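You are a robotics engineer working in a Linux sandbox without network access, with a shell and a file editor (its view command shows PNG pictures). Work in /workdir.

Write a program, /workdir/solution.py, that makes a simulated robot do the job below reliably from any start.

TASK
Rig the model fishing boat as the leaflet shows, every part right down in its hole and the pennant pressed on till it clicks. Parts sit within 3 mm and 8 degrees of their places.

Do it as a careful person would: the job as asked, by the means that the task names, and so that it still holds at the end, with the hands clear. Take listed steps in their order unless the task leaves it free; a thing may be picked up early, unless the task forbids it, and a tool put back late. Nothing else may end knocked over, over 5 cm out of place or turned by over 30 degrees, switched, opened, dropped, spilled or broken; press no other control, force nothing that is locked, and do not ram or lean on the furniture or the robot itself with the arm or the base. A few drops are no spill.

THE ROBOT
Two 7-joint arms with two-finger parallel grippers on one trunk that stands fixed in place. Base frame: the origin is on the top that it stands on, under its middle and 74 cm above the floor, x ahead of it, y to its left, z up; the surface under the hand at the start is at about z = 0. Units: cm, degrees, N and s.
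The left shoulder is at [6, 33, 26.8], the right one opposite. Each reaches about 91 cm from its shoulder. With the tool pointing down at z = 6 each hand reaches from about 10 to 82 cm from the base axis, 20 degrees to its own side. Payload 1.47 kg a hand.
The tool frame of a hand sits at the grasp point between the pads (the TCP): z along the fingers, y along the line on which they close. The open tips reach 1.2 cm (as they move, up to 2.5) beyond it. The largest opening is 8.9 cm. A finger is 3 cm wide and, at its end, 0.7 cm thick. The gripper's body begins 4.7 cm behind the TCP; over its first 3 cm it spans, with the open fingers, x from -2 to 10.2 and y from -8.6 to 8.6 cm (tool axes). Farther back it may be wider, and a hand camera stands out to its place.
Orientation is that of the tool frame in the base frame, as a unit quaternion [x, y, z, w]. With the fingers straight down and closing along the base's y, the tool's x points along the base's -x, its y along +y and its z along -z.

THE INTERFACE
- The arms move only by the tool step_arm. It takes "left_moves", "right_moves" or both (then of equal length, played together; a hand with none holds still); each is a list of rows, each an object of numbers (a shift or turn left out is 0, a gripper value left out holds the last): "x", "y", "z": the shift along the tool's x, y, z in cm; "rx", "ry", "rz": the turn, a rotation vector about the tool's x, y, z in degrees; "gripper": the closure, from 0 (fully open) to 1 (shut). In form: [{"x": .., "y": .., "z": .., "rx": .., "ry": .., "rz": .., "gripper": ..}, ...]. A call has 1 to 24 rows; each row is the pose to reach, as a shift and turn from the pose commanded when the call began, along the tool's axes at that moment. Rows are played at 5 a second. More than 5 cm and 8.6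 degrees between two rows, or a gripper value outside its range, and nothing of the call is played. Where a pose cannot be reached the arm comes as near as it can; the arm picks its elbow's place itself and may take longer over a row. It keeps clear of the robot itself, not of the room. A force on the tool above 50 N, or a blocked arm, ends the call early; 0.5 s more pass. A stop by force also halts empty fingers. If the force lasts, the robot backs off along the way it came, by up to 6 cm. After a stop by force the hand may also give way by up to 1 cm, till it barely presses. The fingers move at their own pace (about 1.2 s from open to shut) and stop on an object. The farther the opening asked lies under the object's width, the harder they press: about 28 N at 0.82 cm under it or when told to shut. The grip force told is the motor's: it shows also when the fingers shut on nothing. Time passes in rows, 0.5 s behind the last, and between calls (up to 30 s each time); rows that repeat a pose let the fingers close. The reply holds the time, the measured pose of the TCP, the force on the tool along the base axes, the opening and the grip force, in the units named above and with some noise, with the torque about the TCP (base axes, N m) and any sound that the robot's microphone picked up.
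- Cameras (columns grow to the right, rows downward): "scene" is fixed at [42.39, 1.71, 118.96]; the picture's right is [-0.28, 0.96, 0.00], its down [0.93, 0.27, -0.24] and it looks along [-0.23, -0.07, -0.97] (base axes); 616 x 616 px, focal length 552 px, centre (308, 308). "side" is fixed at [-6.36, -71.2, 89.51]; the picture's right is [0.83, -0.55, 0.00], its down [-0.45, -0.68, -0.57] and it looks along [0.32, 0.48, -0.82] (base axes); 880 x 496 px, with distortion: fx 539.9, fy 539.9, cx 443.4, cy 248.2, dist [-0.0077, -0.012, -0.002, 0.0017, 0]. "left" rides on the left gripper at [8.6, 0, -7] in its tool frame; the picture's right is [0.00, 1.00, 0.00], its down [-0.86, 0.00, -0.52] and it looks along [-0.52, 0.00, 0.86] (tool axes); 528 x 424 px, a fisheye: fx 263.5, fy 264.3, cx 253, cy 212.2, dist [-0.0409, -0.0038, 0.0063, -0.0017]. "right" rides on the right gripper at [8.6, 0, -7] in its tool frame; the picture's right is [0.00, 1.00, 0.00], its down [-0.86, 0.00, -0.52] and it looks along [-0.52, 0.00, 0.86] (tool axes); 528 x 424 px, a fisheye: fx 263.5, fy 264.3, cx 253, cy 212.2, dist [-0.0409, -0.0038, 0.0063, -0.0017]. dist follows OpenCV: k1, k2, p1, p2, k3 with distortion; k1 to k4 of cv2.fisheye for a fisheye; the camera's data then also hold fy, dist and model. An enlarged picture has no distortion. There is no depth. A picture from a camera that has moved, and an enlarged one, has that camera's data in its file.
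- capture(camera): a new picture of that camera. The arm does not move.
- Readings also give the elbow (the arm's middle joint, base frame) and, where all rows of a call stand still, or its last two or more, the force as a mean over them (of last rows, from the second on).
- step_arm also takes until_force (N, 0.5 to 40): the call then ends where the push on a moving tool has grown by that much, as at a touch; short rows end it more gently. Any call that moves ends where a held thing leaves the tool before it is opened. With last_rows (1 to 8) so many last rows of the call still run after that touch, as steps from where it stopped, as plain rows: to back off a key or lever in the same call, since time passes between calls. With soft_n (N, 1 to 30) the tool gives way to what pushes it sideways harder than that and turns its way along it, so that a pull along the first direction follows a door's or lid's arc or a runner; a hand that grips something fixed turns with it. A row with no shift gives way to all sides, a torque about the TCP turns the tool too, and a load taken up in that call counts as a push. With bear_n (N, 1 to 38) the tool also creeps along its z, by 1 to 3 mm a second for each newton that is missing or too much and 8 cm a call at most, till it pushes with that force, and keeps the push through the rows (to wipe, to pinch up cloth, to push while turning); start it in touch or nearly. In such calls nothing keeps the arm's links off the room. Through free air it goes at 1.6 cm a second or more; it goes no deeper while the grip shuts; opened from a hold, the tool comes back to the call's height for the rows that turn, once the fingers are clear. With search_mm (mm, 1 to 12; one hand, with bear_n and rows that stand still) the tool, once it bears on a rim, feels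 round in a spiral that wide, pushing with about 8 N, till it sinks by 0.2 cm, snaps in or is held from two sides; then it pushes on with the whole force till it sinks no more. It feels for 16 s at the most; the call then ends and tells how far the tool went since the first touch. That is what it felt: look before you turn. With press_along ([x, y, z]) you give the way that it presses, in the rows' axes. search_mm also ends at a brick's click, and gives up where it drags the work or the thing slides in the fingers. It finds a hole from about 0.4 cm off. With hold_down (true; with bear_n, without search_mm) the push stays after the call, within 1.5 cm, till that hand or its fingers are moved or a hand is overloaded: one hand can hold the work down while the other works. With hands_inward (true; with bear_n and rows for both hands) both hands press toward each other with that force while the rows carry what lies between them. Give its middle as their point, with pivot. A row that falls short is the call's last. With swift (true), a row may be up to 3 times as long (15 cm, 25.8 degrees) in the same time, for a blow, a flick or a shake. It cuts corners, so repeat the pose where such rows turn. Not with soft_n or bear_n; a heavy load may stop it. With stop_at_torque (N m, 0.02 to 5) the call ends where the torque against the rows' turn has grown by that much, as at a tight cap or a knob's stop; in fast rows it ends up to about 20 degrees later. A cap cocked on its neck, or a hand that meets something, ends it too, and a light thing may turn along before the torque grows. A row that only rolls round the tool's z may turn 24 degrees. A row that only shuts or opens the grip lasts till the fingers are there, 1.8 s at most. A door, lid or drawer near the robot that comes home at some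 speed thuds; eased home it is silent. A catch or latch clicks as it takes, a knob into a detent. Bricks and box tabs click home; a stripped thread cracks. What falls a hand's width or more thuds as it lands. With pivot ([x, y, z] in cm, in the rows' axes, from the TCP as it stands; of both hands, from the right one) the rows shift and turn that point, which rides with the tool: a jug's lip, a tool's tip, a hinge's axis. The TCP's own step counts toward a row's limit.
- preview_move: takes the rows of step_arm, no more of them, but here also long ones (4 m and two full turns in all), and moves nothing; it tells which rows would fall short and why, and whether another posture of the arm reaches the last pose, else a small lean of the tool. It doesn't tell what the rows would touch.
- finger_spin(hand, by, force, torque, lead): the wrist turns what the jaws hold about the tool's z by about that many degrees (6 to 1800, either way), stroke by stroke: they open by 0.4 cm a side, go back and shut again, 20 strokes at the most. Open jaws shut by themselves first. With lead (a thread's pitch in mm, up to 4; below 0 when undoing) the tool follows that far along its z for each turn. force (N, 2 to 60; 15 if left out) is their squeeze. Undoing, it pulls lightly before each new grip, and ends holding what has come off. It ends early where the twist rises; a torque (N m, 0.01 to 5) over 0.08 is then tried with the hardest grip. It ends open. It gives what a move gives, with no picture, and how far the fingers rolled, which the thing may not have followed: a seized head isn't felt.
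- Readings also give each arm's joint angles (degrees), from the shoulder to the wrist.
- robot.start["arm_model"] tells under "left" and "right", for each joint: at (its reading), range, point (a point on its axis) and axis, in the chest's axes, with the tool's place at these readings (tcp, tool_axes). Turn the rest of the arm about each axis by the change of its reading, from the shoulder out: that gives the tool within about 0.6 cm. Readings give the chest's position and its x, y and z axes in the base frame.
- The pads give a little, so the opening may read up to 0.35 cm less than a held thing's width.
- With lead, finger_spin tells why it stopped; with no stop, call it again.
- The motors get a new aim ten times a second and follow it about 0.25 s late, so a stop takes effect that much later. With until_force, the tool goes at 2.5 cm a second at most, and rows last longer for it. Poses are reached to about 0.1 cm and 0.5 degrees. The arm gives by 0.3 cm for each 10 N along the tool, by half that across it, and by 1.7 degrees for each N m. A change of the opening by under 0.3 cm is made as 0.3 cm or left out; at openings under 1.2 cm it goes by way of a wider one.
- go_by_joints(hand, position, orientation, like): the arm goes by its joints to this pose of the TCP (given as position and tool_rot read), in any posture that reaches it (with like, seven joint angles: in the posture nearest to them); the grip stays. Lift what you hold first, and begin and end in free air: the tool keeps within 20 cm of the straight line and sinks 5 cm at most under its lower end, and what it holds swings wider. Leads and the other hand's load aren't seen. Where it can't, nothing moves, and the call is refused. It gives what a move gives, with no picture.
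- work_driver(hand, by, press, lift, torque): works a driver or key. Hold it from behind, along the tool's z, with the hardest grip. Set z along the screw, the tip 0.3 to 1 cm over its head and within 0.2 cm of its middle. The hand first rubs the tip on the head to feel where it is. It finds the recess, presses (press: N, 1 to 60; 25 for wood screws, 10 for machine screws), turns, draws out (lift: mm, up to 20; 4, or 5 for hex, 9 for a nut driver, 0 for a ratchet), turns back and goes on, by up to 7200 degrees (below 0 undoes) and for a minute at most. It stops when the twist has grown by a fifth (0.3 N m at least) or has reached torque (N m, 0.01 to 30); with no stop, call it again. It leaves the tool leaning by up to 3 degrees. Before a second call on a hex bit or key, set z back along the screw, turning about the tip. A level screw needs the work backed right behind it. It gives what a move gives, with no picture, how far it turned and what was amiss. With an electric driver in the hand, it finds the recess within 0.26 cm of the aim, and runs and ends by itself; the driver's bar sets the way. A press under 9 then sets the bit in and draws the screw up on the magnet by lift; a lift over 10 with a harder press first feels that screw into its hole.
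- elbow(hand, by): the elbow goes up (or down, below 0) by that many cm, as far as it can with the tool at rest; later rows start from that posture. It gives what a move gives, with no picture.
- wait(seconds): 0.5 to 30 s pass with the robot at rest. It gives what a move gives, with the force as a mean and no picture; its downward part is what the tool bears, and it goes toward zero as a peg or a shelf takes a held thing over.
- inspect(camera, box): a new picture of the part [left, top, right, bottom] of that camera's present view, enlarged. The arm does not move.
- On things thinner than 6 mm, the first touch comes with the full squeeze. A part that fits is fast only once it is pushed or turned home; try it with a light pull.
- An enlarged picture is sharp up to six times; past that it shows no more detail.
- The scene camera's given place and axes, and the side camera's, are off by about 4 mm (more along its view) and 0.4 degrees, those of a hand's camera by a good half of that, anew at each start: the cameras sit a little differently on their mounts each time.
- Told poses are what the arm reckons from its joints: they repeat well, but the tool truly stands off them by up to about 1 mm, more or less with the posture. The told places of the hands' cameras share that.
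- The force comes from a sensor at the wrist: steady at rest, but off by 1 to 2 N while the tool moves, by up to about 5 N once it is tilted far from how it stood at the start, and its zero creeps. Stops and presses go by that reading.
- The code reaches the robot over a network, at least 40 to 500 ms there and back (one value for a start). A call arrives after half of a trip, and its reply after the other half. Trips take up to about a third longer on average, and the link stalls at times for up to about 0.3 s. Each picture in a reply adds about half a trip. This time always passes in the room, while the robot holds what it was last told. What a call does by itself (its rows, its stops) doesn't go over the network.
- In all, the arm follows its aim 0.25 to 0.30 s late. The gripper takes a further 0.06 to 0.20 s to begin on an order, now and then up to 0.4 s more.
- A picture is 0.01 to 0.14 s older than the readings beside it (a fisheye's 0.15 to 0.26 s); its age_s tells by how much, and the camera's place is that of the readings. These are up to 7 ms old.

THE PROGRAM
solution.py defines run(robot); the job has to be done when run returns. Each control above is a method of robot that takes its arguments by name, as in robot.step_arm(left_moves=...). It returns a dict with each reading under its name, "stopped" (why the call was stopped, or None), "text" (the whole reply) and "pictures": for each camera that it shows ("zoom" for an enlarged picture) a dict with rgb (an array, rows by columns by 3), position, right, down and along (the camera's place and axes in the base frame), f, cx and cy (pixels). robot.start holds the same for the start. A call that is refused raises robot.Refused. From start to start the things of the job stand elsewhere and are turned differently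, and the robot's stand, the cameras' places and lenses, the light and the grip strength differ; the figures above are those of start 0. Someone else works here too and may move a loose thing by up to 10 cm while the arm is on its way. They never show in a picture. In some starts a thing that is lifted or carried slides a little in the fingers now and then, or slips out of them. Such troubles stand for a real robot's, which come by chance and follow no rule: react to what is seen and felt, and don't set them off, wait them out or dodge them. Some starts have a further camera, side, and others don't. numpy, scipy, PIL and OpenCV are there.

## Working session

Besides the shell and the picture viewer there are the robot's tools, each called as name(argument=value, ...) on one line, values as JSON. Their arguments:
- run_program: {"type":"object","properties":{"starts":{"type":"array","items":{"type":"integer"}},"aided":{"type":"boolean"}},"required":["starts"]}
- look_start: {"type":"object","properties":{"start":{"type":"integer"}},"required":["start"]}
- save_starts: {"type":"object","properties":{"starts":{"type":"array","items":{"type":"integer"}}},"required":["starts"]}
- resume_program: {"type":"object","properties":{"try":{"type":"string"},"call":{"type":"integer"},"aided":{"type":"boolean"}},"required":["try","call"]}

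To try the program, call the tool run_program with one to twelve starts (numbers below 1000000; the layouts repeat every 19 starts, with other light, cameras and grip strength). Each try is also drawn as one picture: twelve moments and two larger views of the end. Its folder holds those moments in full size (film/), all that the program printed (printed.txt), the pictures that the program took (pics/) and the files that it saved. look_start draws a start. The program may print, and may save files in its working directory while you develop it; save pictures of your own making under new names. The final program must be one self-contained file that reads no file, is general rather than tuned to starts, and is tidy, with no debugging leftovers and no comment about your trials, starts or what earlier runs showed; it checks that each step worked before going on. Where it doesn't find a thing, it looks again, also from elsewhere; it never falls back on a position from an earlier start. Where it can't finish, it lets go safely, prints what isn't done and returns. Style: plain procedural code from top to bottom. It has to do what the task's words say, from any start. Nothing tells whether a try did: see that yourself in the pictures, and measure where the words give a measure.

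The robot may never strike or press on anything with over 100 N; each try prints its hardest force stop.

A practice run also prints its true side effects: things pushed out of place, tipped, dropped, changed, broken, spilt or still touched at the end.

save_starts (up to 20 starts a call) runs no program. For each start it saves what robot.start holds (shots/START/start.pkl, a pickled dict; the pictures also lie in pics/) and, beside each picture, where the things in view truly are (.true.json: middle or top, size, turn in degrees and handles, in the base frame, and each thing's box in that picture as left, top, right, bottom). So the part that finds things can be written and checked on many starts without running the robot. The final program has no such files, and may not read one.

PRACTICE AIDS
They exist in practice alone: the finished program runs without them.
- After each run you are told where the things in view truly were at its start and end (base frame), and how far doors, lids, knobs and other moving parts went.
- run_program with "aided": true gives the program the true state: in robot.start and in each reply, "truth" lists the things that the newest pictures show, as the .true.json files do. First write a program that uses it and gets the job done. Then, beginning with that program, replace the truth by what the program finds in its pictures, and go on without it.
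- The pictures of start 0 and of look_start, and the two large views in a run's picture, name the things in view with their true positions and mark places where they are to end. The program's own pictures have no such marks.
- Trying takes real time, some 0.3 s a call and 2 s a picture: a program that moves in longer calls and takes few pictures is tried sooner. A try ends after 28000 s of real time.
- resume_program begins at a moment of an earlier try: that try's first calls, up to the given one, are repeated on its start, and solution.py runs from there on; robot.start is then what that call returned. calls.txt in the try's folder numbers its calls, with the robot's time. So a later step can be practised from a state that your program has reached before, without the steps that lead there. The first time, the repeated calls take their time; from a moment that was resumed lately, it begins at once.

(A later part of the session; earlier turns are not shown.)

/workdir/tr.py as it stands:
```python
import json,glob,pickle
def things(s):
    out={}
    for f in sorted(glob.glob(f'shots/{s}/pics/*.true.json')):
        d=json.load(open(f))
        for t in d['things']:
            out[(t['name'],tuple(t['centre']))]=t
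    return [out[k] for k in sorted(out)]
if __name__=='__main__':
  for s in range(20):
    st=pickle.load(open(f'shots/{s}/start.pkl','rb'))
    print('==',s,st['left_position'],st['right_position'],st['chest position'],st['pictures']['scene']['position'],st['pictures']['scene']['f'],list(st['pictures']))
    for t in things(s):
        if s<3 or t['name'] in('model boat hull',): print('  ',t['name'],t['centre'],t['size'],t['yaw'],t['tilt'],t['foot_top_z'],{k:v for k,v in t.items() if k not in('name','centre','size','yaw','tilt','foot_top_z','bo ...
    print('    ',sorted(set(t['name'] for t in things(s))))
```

View /workdir/v/sc0.png

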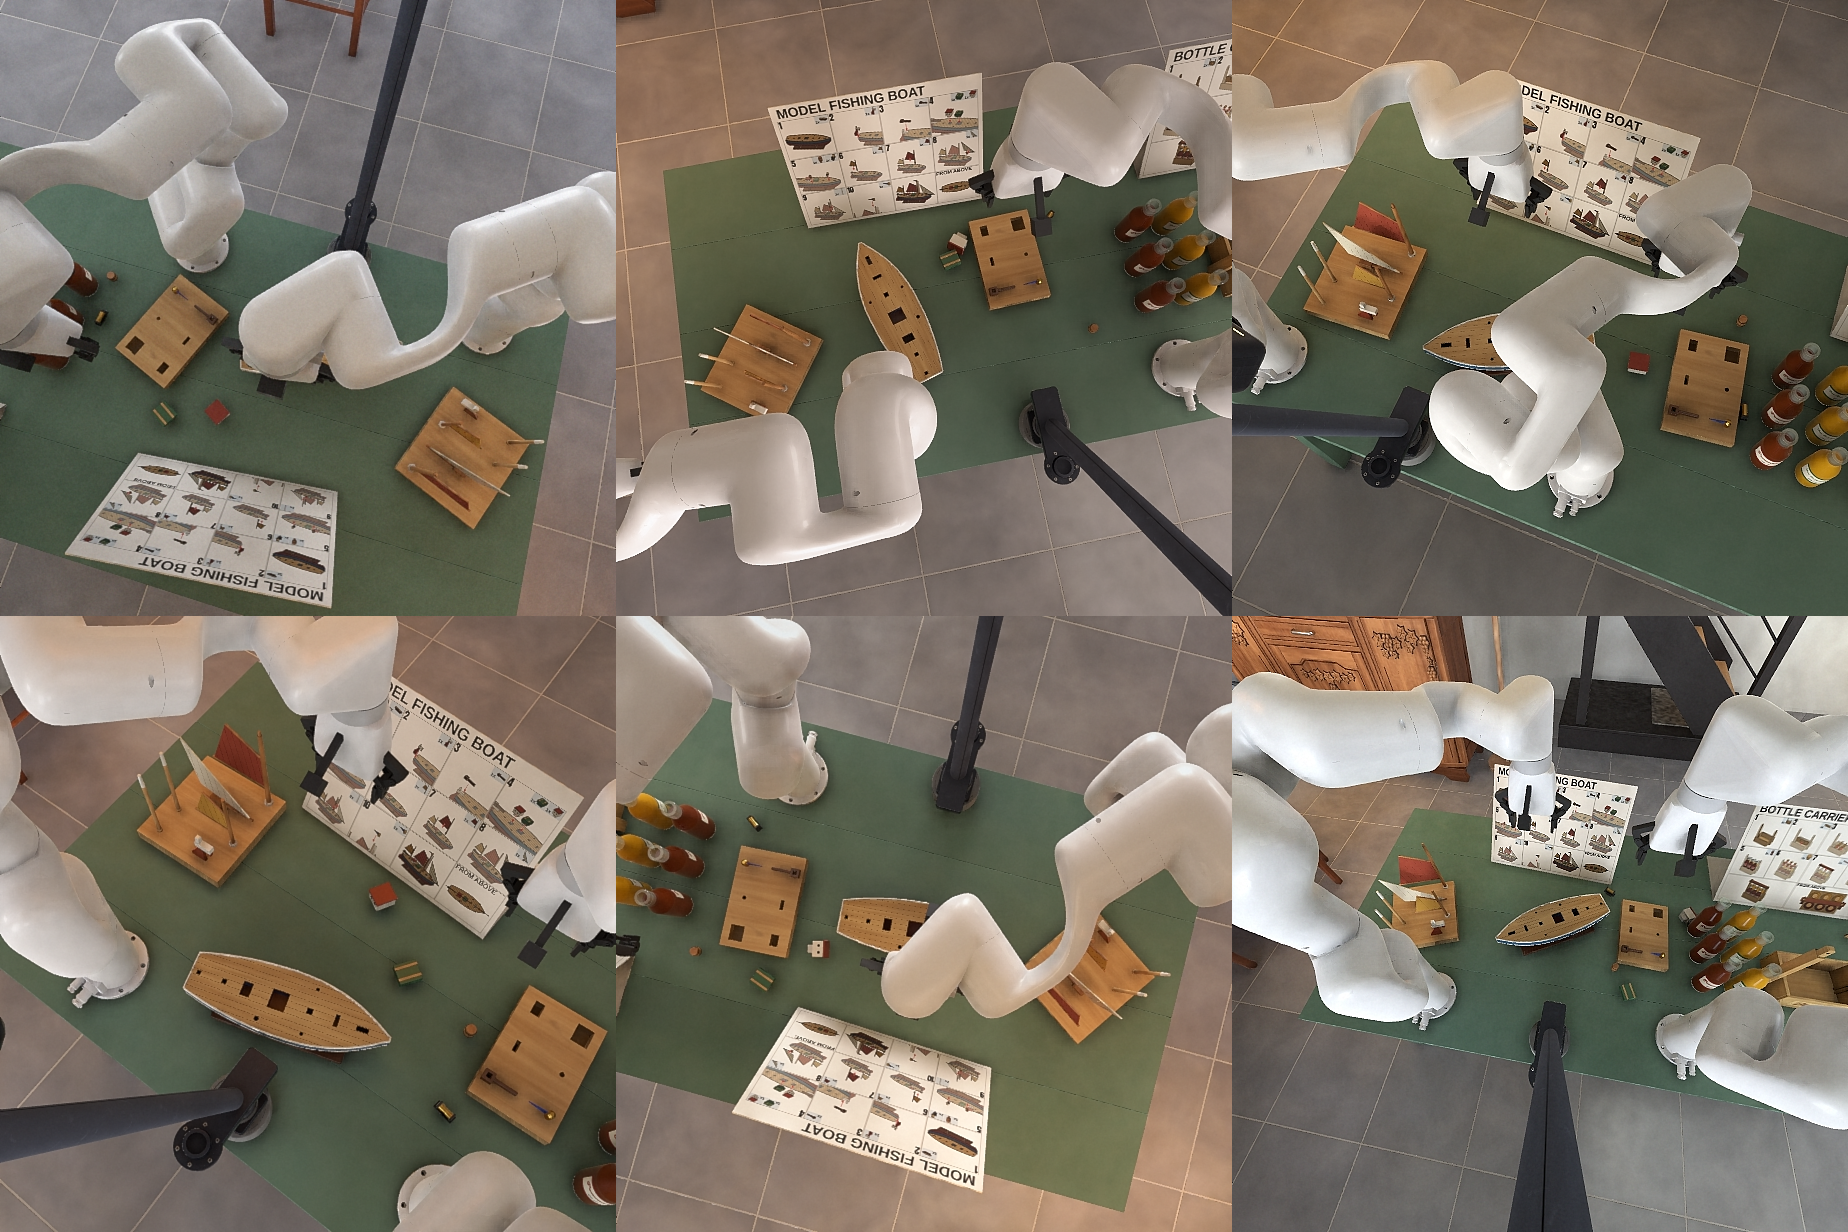

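View /workdir/v/sc1.png

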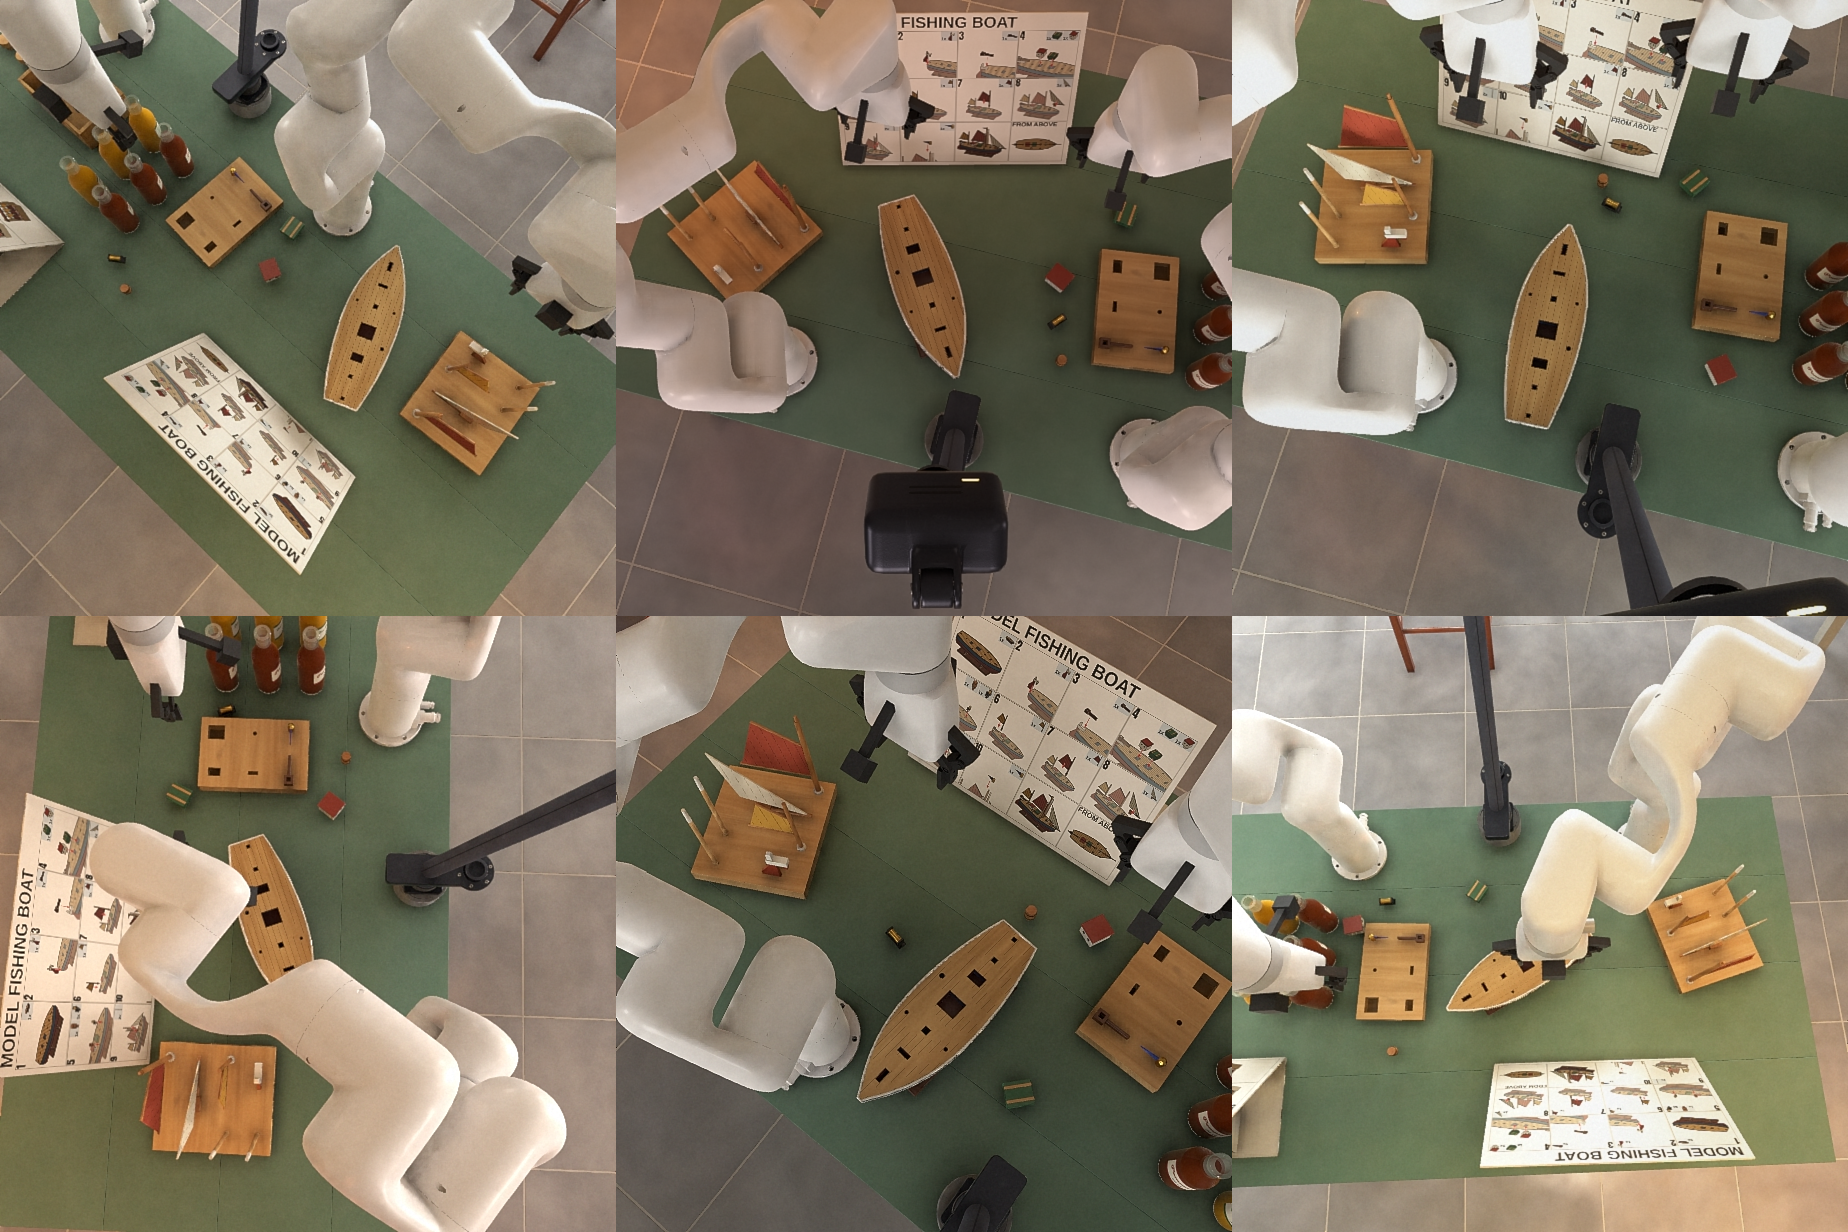

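View /workdir/v/sc2.png

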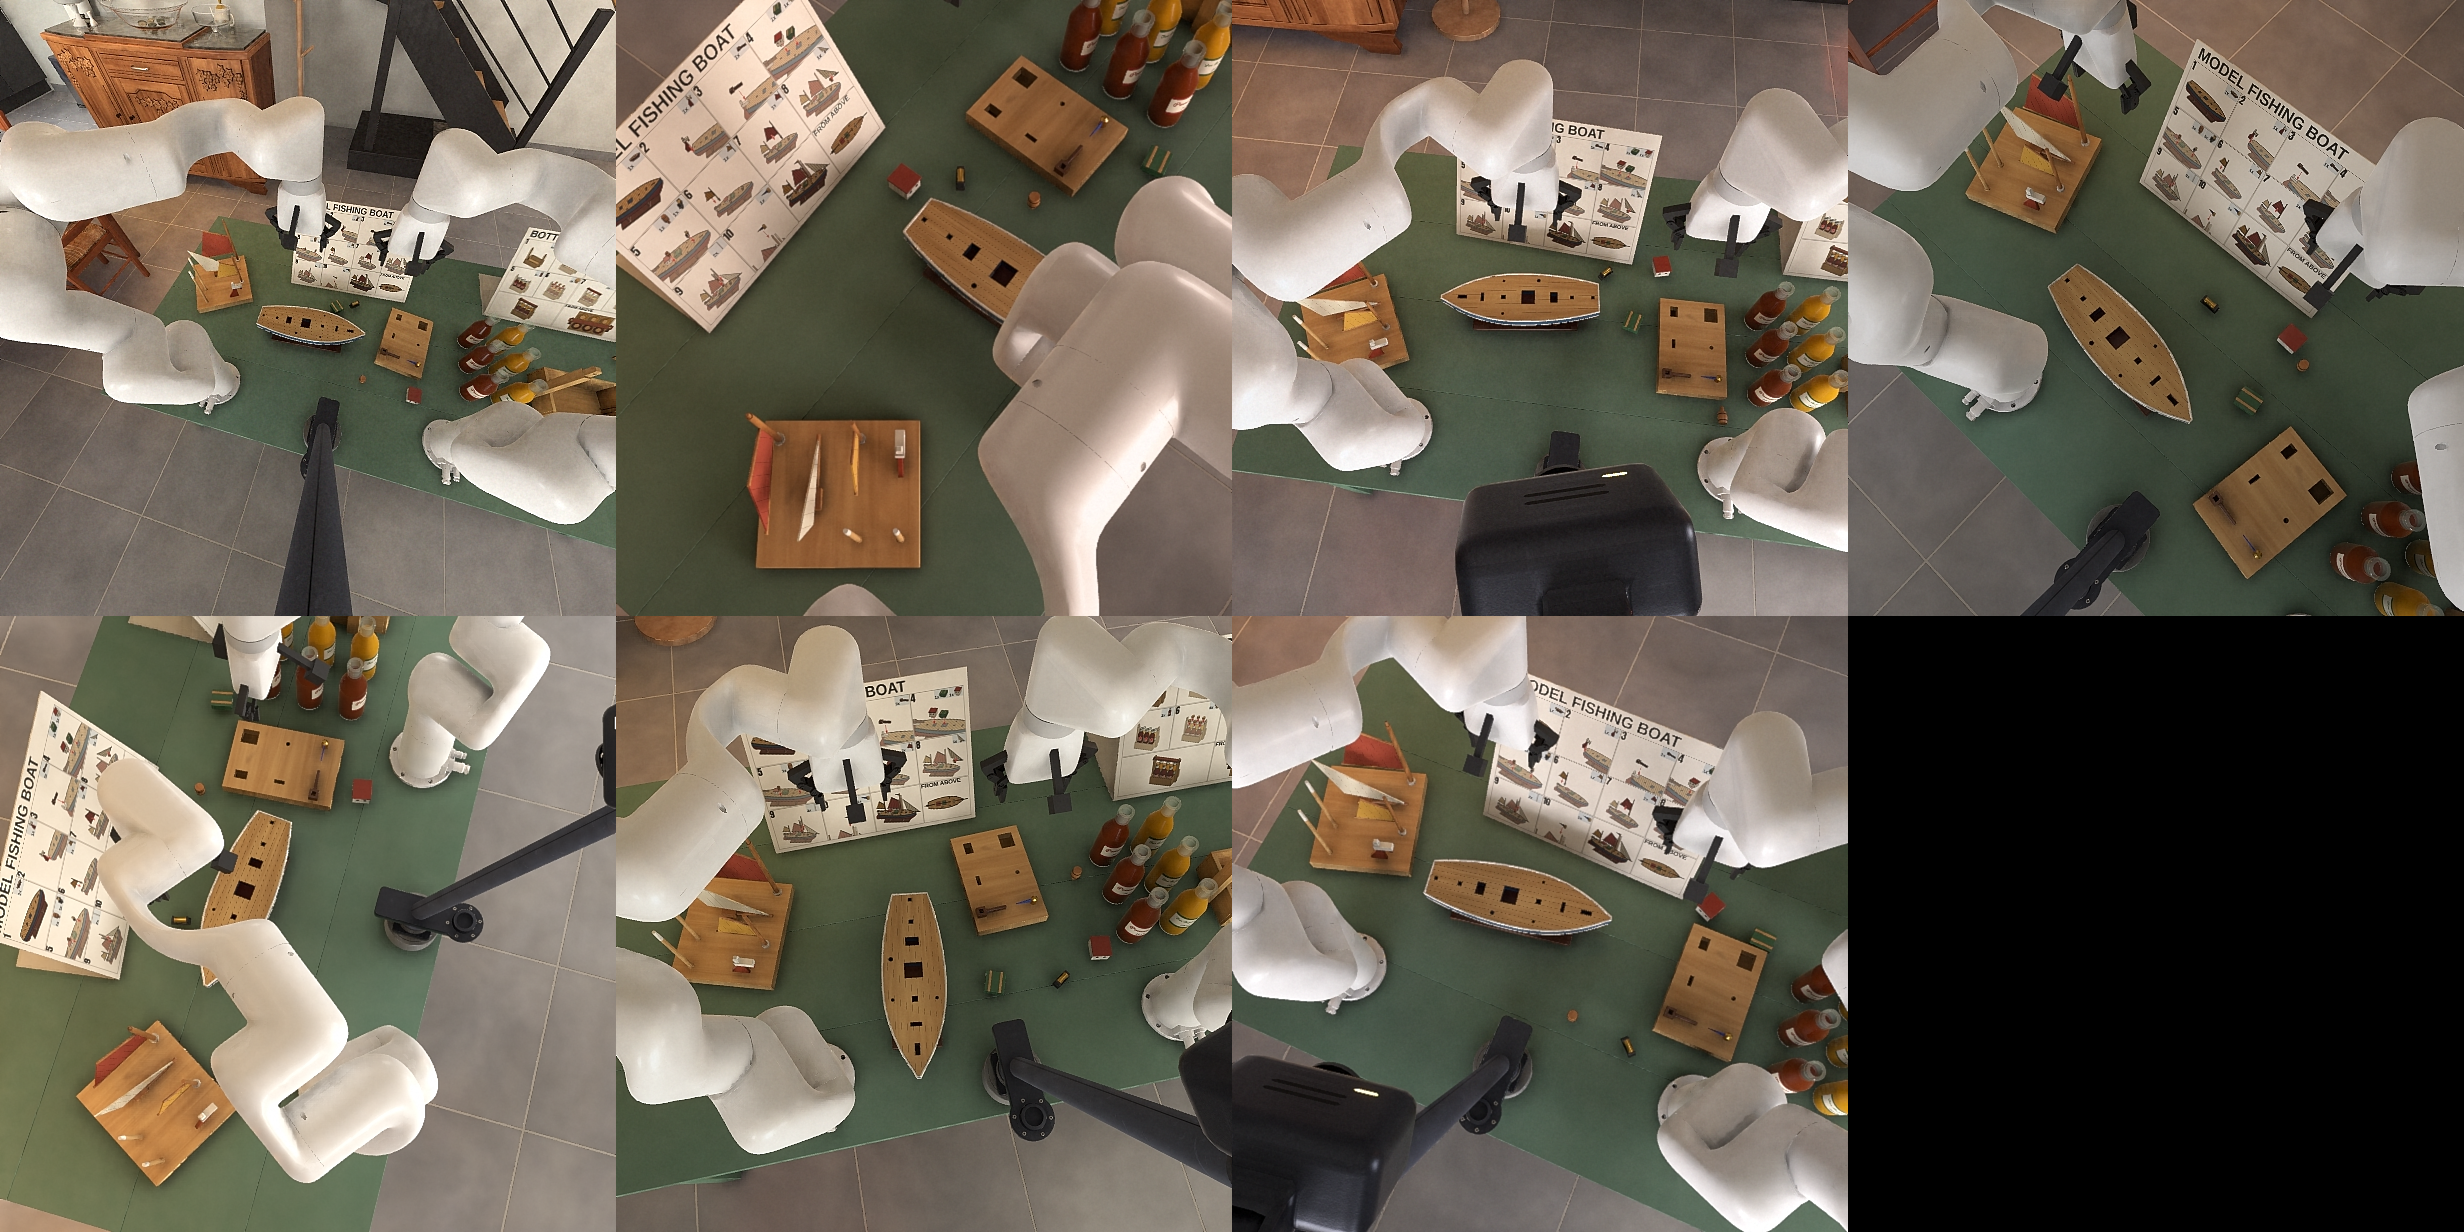

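```bash
cd /workdir; python3 -c "
from tr import *
ab={'model boat hull':'hull','deckhouse':'dh','hatch cover':'hc','little cask':'ck','windlass':'wl','red mainsail':'main','tiller':'til','leaflet':'leaf'}
for s in range(20):
    print(s,' | '.join(f\"{ab[t['name']]} {t['centre'][0]},{t['centre'][1]},{t['centre'][2]} y{t['yaw']:.0f}\"+(f\" T{t['tilt']}\" if t['tilt']>2 else '') for t in things(s) if t['name'] in ab))
"
cat > solution.py <<'E'
import numpy as np
from PIL import Image
def run(robot):
    print([m for m in dir(robot) if not m.startswith('_')])
    r=robot.inspect(camera='scene',box=[145,60,375,235])
    print(r['text']); print({k:(v.shape if k=='rgb' else v) for k,v in r['pictures']['zoom'].items()})
    for i,(x,y) in enumerate([(150,95),(205,85),(260,75),(165,145),(215,135),(270,125)]):
        r=robot.inspect(camera='scene',box=[x,y,x+105,y+85])
        print(r['text'])
E
```

```text
0 dh 40.3,-17.2,1.9 y-31 | hc 43.7,-27.9,1.2 y-31 | ck 18.8,-48.9,1.8 y31 | hull 22.3,-0.1,4.0 y110 | main 42.2,29.9,11.1 y-112 | til 21.2,-26.4,3.1 y-112 | wl 28.1,-48.1,1.6 y83
1 dh 43.7,9.5,1.7 y140 T85 | hc 39.9,12.3,1.2 y12 | leaf 63.6,22.2,13.3 y-91 | ck 18.1,-15.6,1.8 y-63 | hull 29.8,26.9,4.0 y16 | main 30.8,52.1,11.1 y-126 | til 30.5,2.3,3.1 y-88 | wl 45.5,-12.2,1.6 y41
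2 dh 30.3,-36.2,1.9 y-170 | hc 42.9,-29.3,1.2 y-129 | leaf 63.1,-11.7,13.3 y-90 | ck 46.9,-53.0,1.8 y-158 | hull 23.7,-11.1,4.0 y117 | main 35.7,22.7,11.1 y-87 | til 23.7,-47.5,3.1 y-83 | wl 28.8,-58.5,1.6 y-75
3 dh 43.1,2.1,1.9 y58 | hc 34.0,-9.1,1.2 y-126 | leaf 58.9,3.9,13.3 y-95 | ck 31.3,-22.7,1.8 y124 | hull 16.4,2.5,4.0 y-74 | main 47.1,36.6,11.1 y-89 | til 26.6,-30.7,3.1 y-88 | wl 18.2,-26.1,1.6 y168
4 dh 40.3,-18.7,1.9 y13 T85 | hc 49.5,-28.1,1.2 y-20 | leaf 63.5,0.9,13.3 y-92 | ck 47.3,-42.9,1.8 y36 | hull 31.3,1.4,4.0 y95 | main 37.7,30.3,11.1 y-124 | til 26.5,-29.3,3.1 y-86 | wl 18.4,-38.8,1.6 y-35
5 dh 42.7,-36.4,1.7 y-61 T85 | hc 15.6,-19.1,1.2 y-68 | leaf 62.6,7.6,13.3 y-94 | ck 21.8,-15.1,1.8 y-176 | hull 30.7,4.2,4.0 y121 | main 37.5,45.9,11.1 y-68 | til 27.5,-19.6,3.1 y-92 | wl 47.6,-12.4,1.6 y153
6 dh 26.9,31.3,1.9 y-27 | hc 16.8,28.3,1.2 y96 | ck 49.6,11.8,1.8 y22 | hull 22.7,54.0,4.0 y-159 | main 28.7,78.5,11.1 y-86 | til 16.9,19.2,3.1 y-95 | wl 46.3,5.4,1.6 y34
7 dh 32.7,-11.3,1.9 y-26 | hc 47.9,-20.7,1.2 y84 | leaf 59.4,14.8,13.3 y-75 | ck 18.2,-14.9,1.8 y-29 | hull 23.9,11.1,4.0 y-147 | main 33.6,40.8,11.1 y-122 | til 23.2,-23.5,3.1 y-82 | wl 25.1,-12.8,1.6 y49
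8 dh 18.0,-14.8,1.9 y-54 | hc 50.8,-5.1,1.2 y-126 | leaf 61.2,21.9,13.3 y-92 | ck 46.9,10.9,1.8 y-4 | hull 18.3,13.9,4.0 y2 | main 41.7,50.2,11.1 y-77 | til 28.4,-12.9,3.1 y-86 | wl 43.0,8.3,1.6 y-14
9 dh 17.2,-13.4,1.9 y53 | hc 46.5,-14.8,1.2 y64 | leaf 58.4,15.1,13.3 y-91 | ck 14.7,-23.1,1.8 y88 | hull 26.6,10.7,4.0 y111 | main 44.9,40.7,11.1 y-91 | til 25.5,-20.1,3.1 y-90 | wl 38.4,-32.3,1.6 y109
10 dh 44.7,8.7,1.9 y-117 | hc 16.9,4.2,1.2 y-134 | ck 41.1,18.6,1.8 y53 | hull 18.5,19.2,4.0 y173 | main 35.2,65.4,11.1 y-64 | til 33.3,-1.2,3.1 y-93 | wl 25.0,33.2,1.6 y168
11 dh 23.7,-32.5,1.9 y11 | hc 16.5,-5.4,1.2 y56 | ck 51.0,-23.0,1.8 y-108 | hull 35.4,3.7,4.0 y-61 | main 37.0,46.1,11.1 y-74 | til 27.1,-19.8,3.1 y-93 | wl 18.1,-25.7,1.6 y2
12 dh 16.2,-23.1,1.9 y88 | hc 40.5,4.0,1.2 y-47 | leaf 58.0,2.3,13.3 y-87 | ck 17.2,-8.3,1.8 y17 | hull 28.4,10.3,4.0 y-87 | main 48.3,50.7,11.1 y-60 | til 27.0,-15.4,3.1 y-99 | wl 43.0,-1.8,1.6 y36
13 dh 46.0,16.3,1.9 y-91 | hc 18.0,-10.6,1.2 y-170 | ck 28.9,6.7,1.8 y22 | hull 22.8,21.1,4.0 y-179 | main 31.3,61.9,11.1 y-52 | til 28.4,-2.0,3.1 y-92 | wl 39.9,10.3,1.6 y-143
14 dh 48.7,-17.8,1.9 y-76 | hc 34.6,-12.2,1.2 y73 | leaf 60.7,8.8,13.3 y-94 | ck 16.6,-31.6,0.9 y90 T83 | hull 34.6,12.4,4.0 y97 | main 33.6,51.1,11.1 y-63 | til 23.4,-21.7,3.1 y-89 | wl 45.8,-5.5,1.6 y45
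15 dh 44.3,-0.2,1.9 y177 | hc 31.0,-1.5,1.2 y-174 | leaf 59.9,20.7,13.3 y-89 | ck 41.9,-4.6,1.8 y179 | hull 22.9,19.7,4.0 y-97 | main 46.7,60.4,11.1 y-71 | til 14.5,-9.7,3.1 y-101 | wl 39.8,14.8,1.6 y180
16 dh 15.4,-22.1,1.9 y11 | hc 46.7,-33.9,1.2 y101 | ck 45.2,-14.4,1.8 y-138 | hull 30.7,5.6,4.0 y85 | main 42.2,38.1,11.1 y-120 | til 24.1,-20.9,3.1 y-86 | wl 41.1,11.0,1.6 y103
17 dh 19.1,-21.9,1.9 y81 | hc 16.6,-1.2,1.2 y70 | leaf 62.4,14.9,13.3 y-89 | ck 35.3,-22.4,1.8 y150 | hull 18.2,13.6,4.0 y172 | main 44.5,41.8,11.1 y-107 | til 30.5,-3.9,3.1 y-88 | wl 14.8,-13.4,1.6 y34
18 dh 41.4,-23.4,1.9 y-116 | hc 39.4,-34.3,1.2 y176 | leaf 52.1,2.3,13.3 y-92 | ck 12.9,-7.6,1.8 y-93 | hull 27.7,8.8,4.0 y-81 | main 41.8,44.9,11.1 y-73 | til 19.9,-25.1,3.1 y-91 | wl 11.8,-18.5,1.6 y135
19 dh 40.3,-17.2,1.9 y-31 | hc 43.7,-27.9,1.2 y-31 | ck 18.8,-48.9,1.8 y31 | hull 22.3,-0.1,4.0 y110 | main 42.2,29.9,11.1 y-112 | til 21.2,-26.4,3.1 y-112 | wl 28.1,-48.1,1.6 y83
```

run_program(starts=[1], aided=true)

```text
start 1: the program ran to its end; ended at 2 s after 7 calls; force stops 0; side effects: none; picture: runs/002_start1/film.png
truly, at the start (base frame, cm): model boat hull middle [29.8, 26.9, 4.0], turned 16.0 degrees; red mainsail middle [30.8, 52.1, 11.1], turned -126.0 degrees; white jib middle [26.7, 55.9, 8.8], turned -126.0 degrees; yellow mizzen sail middle [20.5, 56.6, 8.2], turned -126.0 degrees; fishing pole middle [21.4, 67.4, 9.8], turned -126.0 degrees; fishing pole middle [25.9, 64.1, 9.8], turned -126.0 degrees; deckhouse middle [43.7, 9.5, 1.7], turned 140.0 degrees; hatch cover middle [39.9, 12.3, 1.2], turned 12.0 degrees; windlass middle [45.5, -12.2, 1.6], turned 41.0 degrees; little cask middle [18.1, -15.6, 1.8], turned -63.0 degrees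; rudder middle [15.2, 58.8, 5.1], turned -126.0 degrees; tiller middle [30.5, 2.3, 3.1], turned -88.0 degrees; blue pennant middle [30.7, -4.7, 3.4], turned -88.0 degrees; fittings rack middle [37.6, -1.0, 1.7], turned -88.0 degrees; sail rack middle [24.4, 57.8, 1.2], turned -126.0 degrees; leaflet middle [63.6, 22.2, 13.3], turned -91.0 degrees
truly, at the end (base frame, cm): model boat hull middle [29.8, 26.9, 4.0], turned 16.0 degrees; red mainsail middle [30.8, 52.1, 11.1], turned -126.0 degrees; white jib middle [26.7, 55.9, 8.8], turned -126.0 degrees; yellow mizzen sail middle [20.5, 56.6, 8.2], turned -126.0 degrees; fishing pole middle [21.4, 67.4, 9.8], turned -126.0 degrees; fishing pole middle [25.9, 64.1, 9.8], turned -126.0 degrees; deckhouse middle [43.7, 9.5, 1.7], turned 140.0 degrees; hatch cover middle [39.9, 12.3, 1.2], turned 12.0 degrees; windlass middle [45.5, -12.2, 1.6], turned 41.0 degrees; little cask middle [18.1, -15.6, 1.8], turned -63.0 degrees; rudder middle [15.2, 58.8, 5.1], turned -126.0 degrees; tiller middle [30.5, 2.3, 3.1], turned -88.0 degrees; blue pennant middle [30.7, -4.7, 3.4], turned -88.0 degrees; fittings rack middle [37.6, -1.0, 1.7], turned -88.0 degrees; sail rack middle [24.4, 57.8, 1.2], turned -126.0 degrees; leaflet middle [63.6, 22.2, 13.3], turned -91.0 degrees
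['Refused', 'start']
2.68 times; it has an f, cx and cy of its own
{'position': array([  7.21,  24.15, 117.17]), 'right': array([-0.189, -0.982,  0.   ]), 'down': array([-0.9627,  0.1853, -0.1973]), 'along': array([ 0.1938, -0.0373, -0.9803]), 'f': 1400.3, 'cx': 436.6, 'cy': 737.9, 'age_s': 0.084, 'rgb': (616, 616, 3)}
5.87 times; it has an f, cx and cy of its own
5.87 times; it has an f, cx and cy of its own
5.87 times; it has an f, cx and cy of its own
5.87 times; it has an f, cx and cy of its own
5.87 times; it has an f, cx and cy of its own
5.87 times; it has an f, cx and cy of its own
```

```bash
cd /workdir; ls -R runs/002_start1 | head -50; python3 -c "
from PIL import Image
import glob
f=sorted(glob.glob('runs/002_start1/pics/*zoom*.png'))
print(f)
W=Image.new('RGB',(616*3,616*2))
for i,x in enumerate(f[1:]): W.paste(Image.open(x),(616*(i%3),616*(i//3)))
W.save('v/a.png')"
```

```text
runs/002_start1:
calls.txt
film
film.png
pics
printed.txt
solution.py

runs/002_start1/film:
00_0s.png
01_0s.png
02_0s.png
03_0s.png
04_0s.png
05_0s.png
06_2s.png
07_2s.png
08_2s.png
09_2s.png
10_2s.png
11_2s.png

runs/002_start1/pics:
000_left.json
000_left.png
000_right.json
000_right.png
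000_scene.json
000_scene.png
000_side.json
000_side.png
001_zoom.json
001_zoom.png
002_zoom.json
002_zoom.png
003_zoom.json
003_zoom.png
004_zoom.json
004_zoom.png
005_zoom.json
005_zoom.png
006_zoom.json
006_zoom.png
007_zoom.json
007_zoom.png
['runs/002_start1/pics/001_zoom.png', 'runs/002_start1/pics/002_zoom.png', 'runs/002_start1/pics/003_zoom.png', 'runs/002_start1/pics/004_zoom.png', 'runs/002_start1/pics/005_zoom.png', 'runs/002_start1/pics/006_zoom.png', 'runs/002_start1/pics/007_zoom.png']
```

View /workdir/v/a.png

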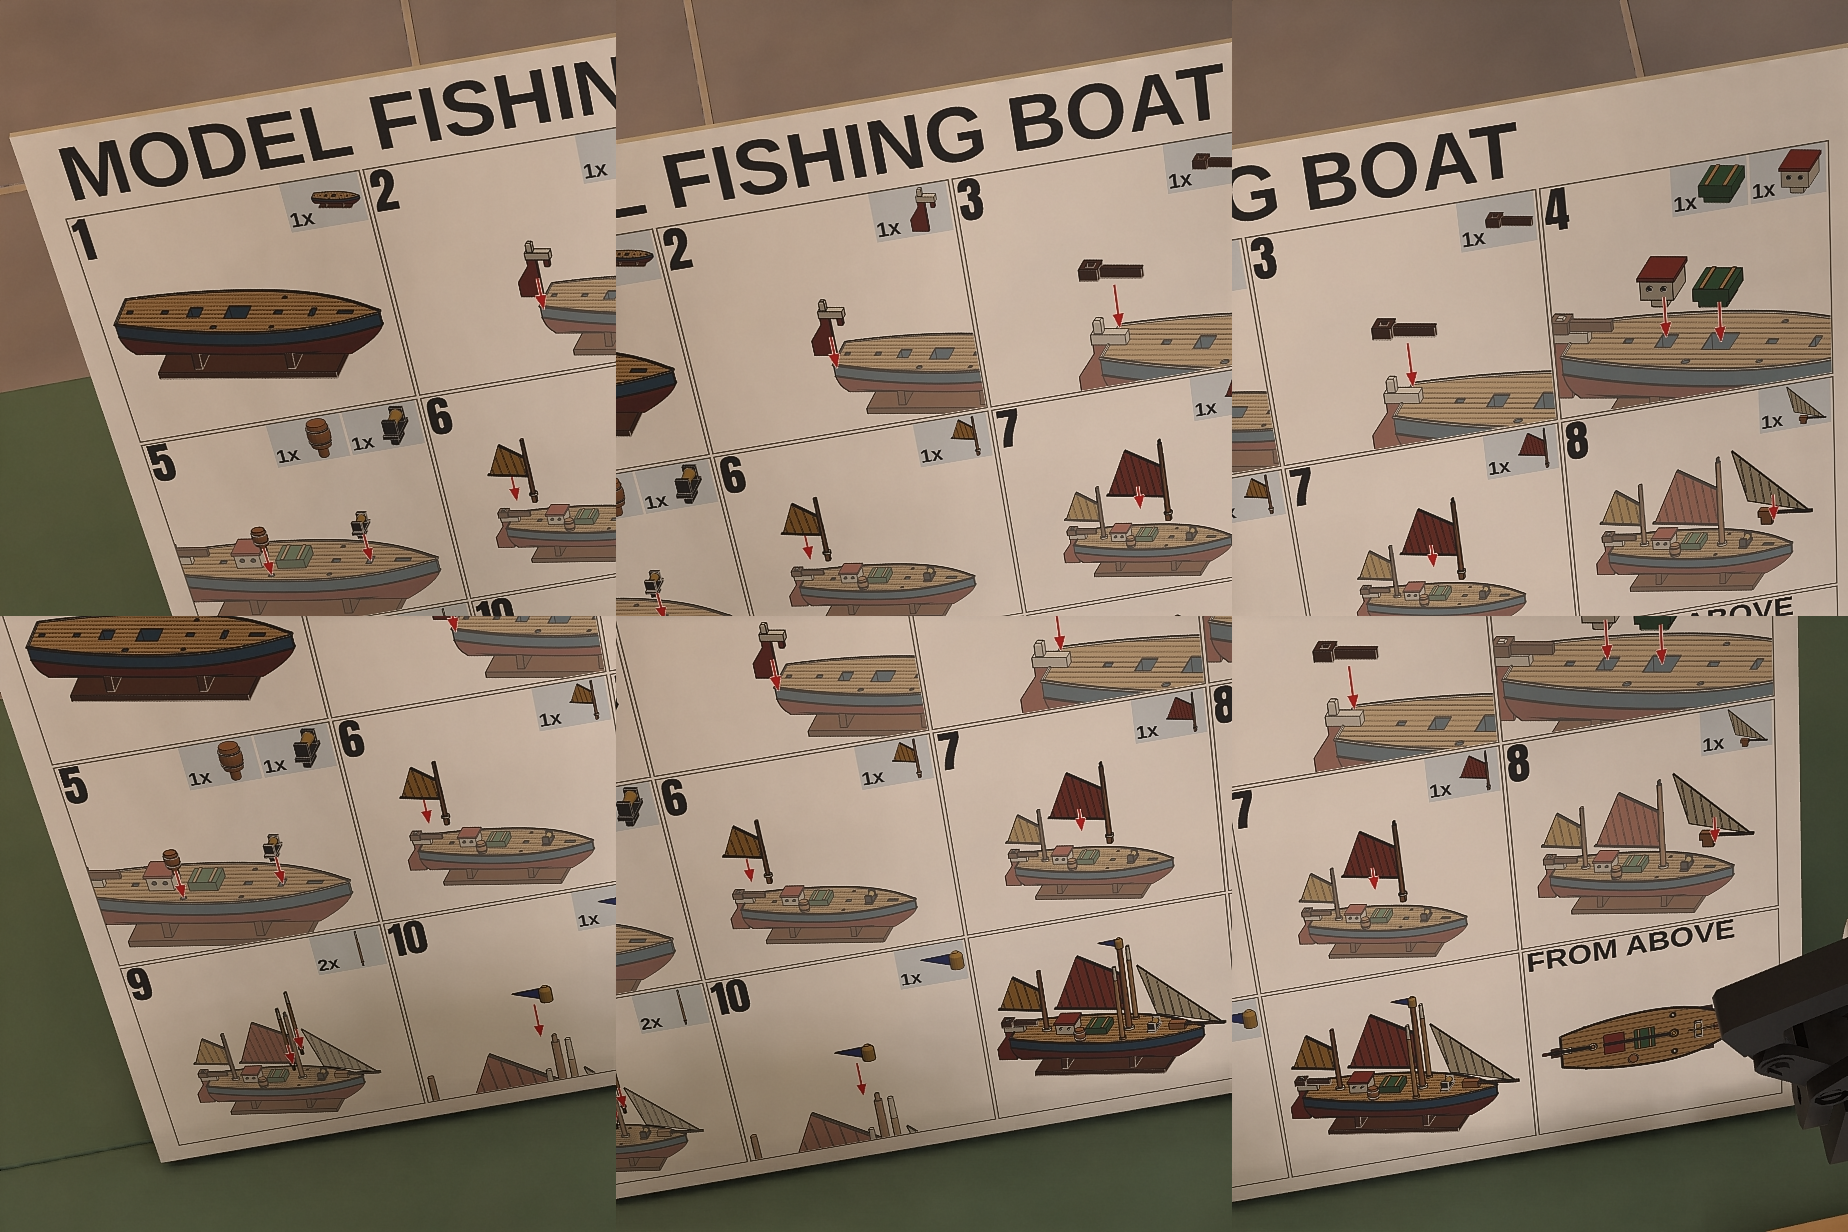

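```bash
cd /workdir; mkdir -p x; cat > x/base0.py <<'E'
import numpy as np, cv2, pickle, time
from scipy.spatial.transform import Rotation as Rot
def pose(p,R):
    T=np.eye(4);T[:3,:3]=R;T[:3,3]=p;return T
def rot(ax,deg): return Rot.from_euler(ax,deg,degrees=True).as_matrix()
DOWN=np.diag([-1.,1,-1])
S={}
def tool(h):
    r=S['r'];return pose(r[h+'_position'],Rot.from_quat(r[h+'_tool_rot']).as_matrix())
def row(D,g=None):
    rv=Rot.from_matrix(D[:3,:3]).as_rotvec(degrees=True)
    d=dict(zip(['x','y','z','rx','ry','rz'],[float(v) for v in list(D[:3,3])+list(rv)]))
    if g is not None:d['gripper']=g
    return d
def move(h,T,g=None,cm=4,deg=8,**kw):
    for k in range(5):
        A=tool(h);D=np.linalg.inv(A)@T
        rv=Rot.from_matrix(D[:3,:3]).as_rotvec()
        n=max(1,int(np.ceil(max(np.linalg.norm(D[:3,3])/cm,np.degrees(np.linalg.norm(rv))/deg))))
        rows=[row(pose(D[:3,3]*i/n,Rot.from_rotvec(rv*i/n).as_matrix()),g) for i in range(1,min(n,24)+1)]
        S['r']=r=S['robot'].step_arm(**{h+'_moves':rows},**kw)
        if r['stopped']: print('STOP',r['stopped']);break
        if n<=24:break
    D=np.linalg.inv(tool(h))@T
    print('move',h,np.round(T[:3,3],1),'err',np.round(D[:3,3],2),np.round(Rot.from_matrix(D[:3,:3]).as_rotvec(degrees=True),2),r[h+'_joint angles'],r['clock'])
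    return r
def grip(h,g):
    S['r']=r=S['robot'].step_arm(**{h+'_moves':[{'gripper':g}]*2})
    print('grip',g,r[h+'_grip_width'],r[h+'_gripper_force'])
    return r
CAM=pose([8.6,0,-7],np.array([[0,1,0],[-.856,0,-.517],[-.517,0,.856]]).T)
def zoom(h,p,z=4):
    c=S['robot'].start['pictures'][h]
    C=tool(h)@CAM
    q=(np.array(p)-C[:3,3])@C[:3,:3]
    rr=np.hypot(q[0],q[1])+1e-9;th=np.arctan2(rr,q[2]);k=c['dist']
    td=th*(1+k[0]*th**2+k[1]*th**4+k[2]*th**6+k[3]*th**8)
    u=c['cx']+c['f']*td*q[0]/rr;v=c['cy']+c['fy']*td*q[1]/rr
    w,hh=264/z,212/z
    r=S['robot'].inspect(camera=h,box=[int(max(0,u-w)),int(max(0,v-hh)),int(min(528,u+w)),int(min(424,v+hh))])
    return r
def camlook(h,p,az,el,d):
    """tool pose whose camera looks at p from azimuth az, elevation el, distance d"""
    a=-np.array([np.cos(np.radians(el))*np.cos(np.radians(az)),np.cos(np.radians(el))*np.sin(np.radians(az)),np.sin(np.radians(el))])
    r=np.array([np.sin(np.radians(az)),-np.cos(np.radians(az)),0])
    C=pose(np.array(p)-a*d,np.array([r,np.cross(a,r),a]).T)
    T=C@np.linalg.inv(CAM)
    T[:3,:3]=Rot.from_matrix(T[:3,:3]).as_matrix()
    return T
E
cat x/base0.py - > solution.py <<'E'
def run(robot):
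    S['robot']=robot;S['r']=robot.start
    t=time.time()
    r=move('right',pose([38,-1,22],DOWN))
    print(r['text'],list(r),list(r['pictures']),time.time()-t)
    r=move('right',pose([34,-1,9],DOWN))
    robot.capture(camera='right')
    r=zoom('right',[30.5,2.3,3.1],3);print(r['text'],{k:(v.shape if k=='rgb' else v) for k,v in r['pictures']['zoom'].items()},list(r))
    zoom('right',[30.7,-4.7,3.4],3)
    move('right',pose([38,5,14],DOWN))
    move('right',pose([42,10.5,7],DOWN))
    zoom('right',[43.7,9.5,1.7],4)
    zoom('right',[39.9,12.3,1.2],4)
    move('right',pose([42,10.5,12],DOWN))
    move('right',pose([45,-12,12],DOWN))
    move('right',pose([45,-12,6],DOWN))
    zoom('right',[45.5,-12.2,1.6],4)
    move('right',pose([45,-12,12],DOWN))
    for g in [0.2,0.4,0.6,0.8,0.9,1.0]:
        grip('right',g)
        robot.capture(camera='right')
    r=robot.preview_move(right_moves=[{'x':-20},{'x':-60},{'rz':170}]);print(r)
    print(time.time()-t)
E
python3 -c "
import pickle
for s in range(20):
    st=pickle.load(open(f'shots/{s}/start.pkl','rb'))
    print(s,[(k,v['rgb'].shape[:2],v['f'],v['cx'],v['cy'],v.get('model')) for k,v in st['pictures'].items() if k in('left','scene')],st['left_tool_rot'],st['left_joint angles'],st['right_joint angles'])
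"
```

```text
0 [('scene', (616, 616), 551.8, 308.0, 308.0, None), ('left', (424, 528), 263.5, 253.0, 212.2, 'fisheye')] [0.0, 1.0, 0.0, 0.0] [35.9, -4.4, 18.1, 95.3, 1.4, 88.9, -126.0] [-54.1, -37.1, 30.3, 120.3, 17.8, 92.8, 151.9]
1 [('scene', (616, 616), 522.8, 308.0, 308.0, None), ('left', (424, 528), 263.5, 253.0, 212.2, 'fisheye')] [0.001, 1.0, 0.0, 0.0] [-86.7, -15.2, -1.8, 121.7, -0.5, 73.5, 91.6] [40.7, 2.3, 6.6, 90.7, -0.3, 87.0, -132.6]
2 [('scene', (616, 616), 718.2, 308.0, 308.0, None), ('left', (424, 528), 263.5, 253.0, 212.2, 'fisheye')] [-0.001, 1.0, 0.0, 0.0] [45.1, 4.8, 4.4, 95.2, -0.4, 80.0, -130.4] [-48.6, -38.7, 27.5, 132.8, 17.0, 82.9, 151.5]
3 [('scene', (616, 616), 664.8, 308.0, 308.0, None), ('left', (424, 528), 263.5, 253.0, 212.2, 'fisheye')] [-0.001, 1.0, 0.0, 0.0] [27.2, -6.8, 1.4, 116.0, 0.2, 70.8, -151.3] [77.1, -37.3, -47.3, 129.7, -27.0, 78.9, -138.1]
4 [('scene', (616, 616), 560.0, 308.0, 308.0, None), ('left', (424, 528), 263.5, 253.0, 212.2, 'fisheye')] [0.0, 1.0, -0.001, 0.001] [31.3, -6.4, 10.4, 112.8, 1.2, 73.4, -138.7] [-66.5, -18.0, 42.5, 111.1, 12.2, 82.5, 153.1]
5 [('scene', (616, 616), 287.5, 308.0, 308.0, None), ('left', (424, 528), 263.5, 253.0, 212.2, 'fisheye')] [0.001, 1.0, 0.0, 0.0] [51.9, -8.1, -21.9, 115.0, -3.1, 72.5, -149.0] [61.1, -33.2, -24.6, 127.8, -13.3, 83.1, -138.2]
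6 [('scene', (616, 616), 554.2, 308.0, 308.0, None), ('left', (424, 528), 263.5, 253.0, 212.2, 'fisheye')] [0.0, 1.0, 0.0, 0.0] [-87.6, -15.1, -1.1, 122.5, -0.3, 72.6, 91.5] [51.0, -3.0, 5.0, 96.2, 0.2, 86.8, -124.0]
7 [('scene', (616, 616), 806.4, 308.0, 308.0, None), ('left', (424, 528), 263.5, 253.0, 212.2, 'fisheye')] [0.0, 1.0, -0.002, 0.001] [69.4, -33.2, -39.4, 122.2, -20.3, 84.7, -143.3] [51.5, -9.7, -22.4, 117.4, -3.9, 71.6, -149.4]
8 [('scene', (616, 616), 627.4, 308.0, 308.0, None), ('left', (424, 528), 263.5, 253.0, 212.2, 'fisheye')] [0.001, 1.0, -0.002, 0.001] [76.2, -42.6, -40.8, 119.2, -26.4, 94.9, -138.8] [27.6, 7.9, 12.1, 86.6, -1.7, 85.6, -140.2]
9 [('scene', (616, 616), 601.2, 308.0, 308.0, None), ('left', (424, 528), 263.5, 253.0, 212.2, 'fisheye')] [0.0, 1.0, 0.0, 0.0] [38.1, -17.7, -2.5, 122.7, -0.8, 75.0, -144.1] [79.1, -33.7, -45.6, 121.0, -23.5, 84.5, -138.8]
10 [('scene', (616, 616), 686.2, 308.0, 308.0, None), ('left', (424, 528), 263.5, 253.0, 212.2, 'fisheye')] [0.0, 1.0, 0.0, 0.0] [74.4, -63.8, -42.2, 124.3, -39.1, 107.5, -141.1] [44.8, 4.1, 4.2, 94.3, -0.3, 81.6, -131.0]
11 [('scene', (616, 616), 507.6, 308.0, 308.0, None), ('left', (424, 528), 263.5, 253.0, 212.2, 'fisheye')] [0.0, 1.0, 0.0, 0.0] [39.8, -16.4, -3.2, 118.7, -0.9, 77.7, -143.1] [87.5, -48.0, -49.5, 117.2, -34.7, 97.1, -135.5]
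12 [('scene', (616, 616), 262.7, 308.0, 308.0, None), ('left', (424, 528), 263.5, 253.0, 212.2, 'fisheye')] [0.0, 1.0, 0.0, 0.0] [53.7, -25.6, -17.6, 121.9, -7.6, 82.7, -141.3] [46.0, -16.8, -8.6, 119.6, -2.5, 77.0, -141.8]
13 [('scene', (616, 616), 792.0, 308.0, 308.0, None), ('left', (424, 528), 263.5, 253.0, 212.2, 'fisheye')] [0.0, 1.0, 0.0, 0.0] [-86.8, -14.7, -1.7, 109.5, -0.4, 85.2, 91.6] [30.3, 10.2, 11.4, 87.1, -2.0, 83.0, -138.0]
14 [('scene', (616, 616), 531.2, 308.0, 308.0, None), ('left', (424, 528), 263.5, 253.0, 212.2, 'fisheye')] [0.0, 1.0, 0.0, -0.001] [38.7, -17.7, -3.0, 115.4, -0.9, 82.3, -144.1] [63.5, -34.5, -25.0, 121.5, -13.8, 90.4, -137.7]
15 [('scene', (616, 616), 615.6, 308.0, 308.0, None), ('left', (424, 528), 263.5, 253.0, 212.2, 'fisheye')] [0.0, 1.0, -0.001, -0.001] [-24.1, -11.6, 8.2, 115.2, 1.8, 76.4, 163.5] [29.8, 8.8, 10.7, 90.2, -1.7, 81.2, -139.3]
16 [('scene', (616, 616), 840.0, 308.0, 308.0, None), ('left', (424, 528), 263.5, 253.0, 212.2, 'fisheye')] [0.0, 1.0, 0.0, 0.0] [49.1, -16.7, -11.1, 110.2, -3.2, 86.2, -141.4] [62.3, -38.7, -24.8, 124.7, -15.1, 91.2, -137.8]
17 [('scene', (616, 616), 588.6, 308.0, 308.0, None), ('left', (424, 528), 263.5, 253.0, 212.2, 'fisheye')] [0.001, 1.0, 0.0, 0.001] [66.2, -21.4, -37.4, 121.9, -13.3, 75.7, -146.0] [48.8, -15.6, -10.5, 119.8, -2.9, 75.5, -140.6]
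18 [('scene', (616, 616), 647.2, 308.0, 308.0, None), ('left', (424, 528), 263.5, 253.0, 212.2, 'fisheye')] [0.0, 1.0, 0.0, 0.0] [39.3, -15.1, -14.3, 122.6, -3.9, 72.0, -153.3] [59.8, -30.6, -23.2, 126.5, -11.7, 82.2, -138.9]
19 [('scene', (616, 616), 658.8, 308.0, 308.0, None), ('left', (424, 528), 263.5, 253.0, 212.2, 'fisheye')] [0.0, 1.0, 0.0, 0.0] [39.3, 2.2, 8.0, 90.4, -0.3, 87.5, -132.8] [-58.0, -29.8, 21.2, 117.0, 10.4, 91.1, 140.8]
```

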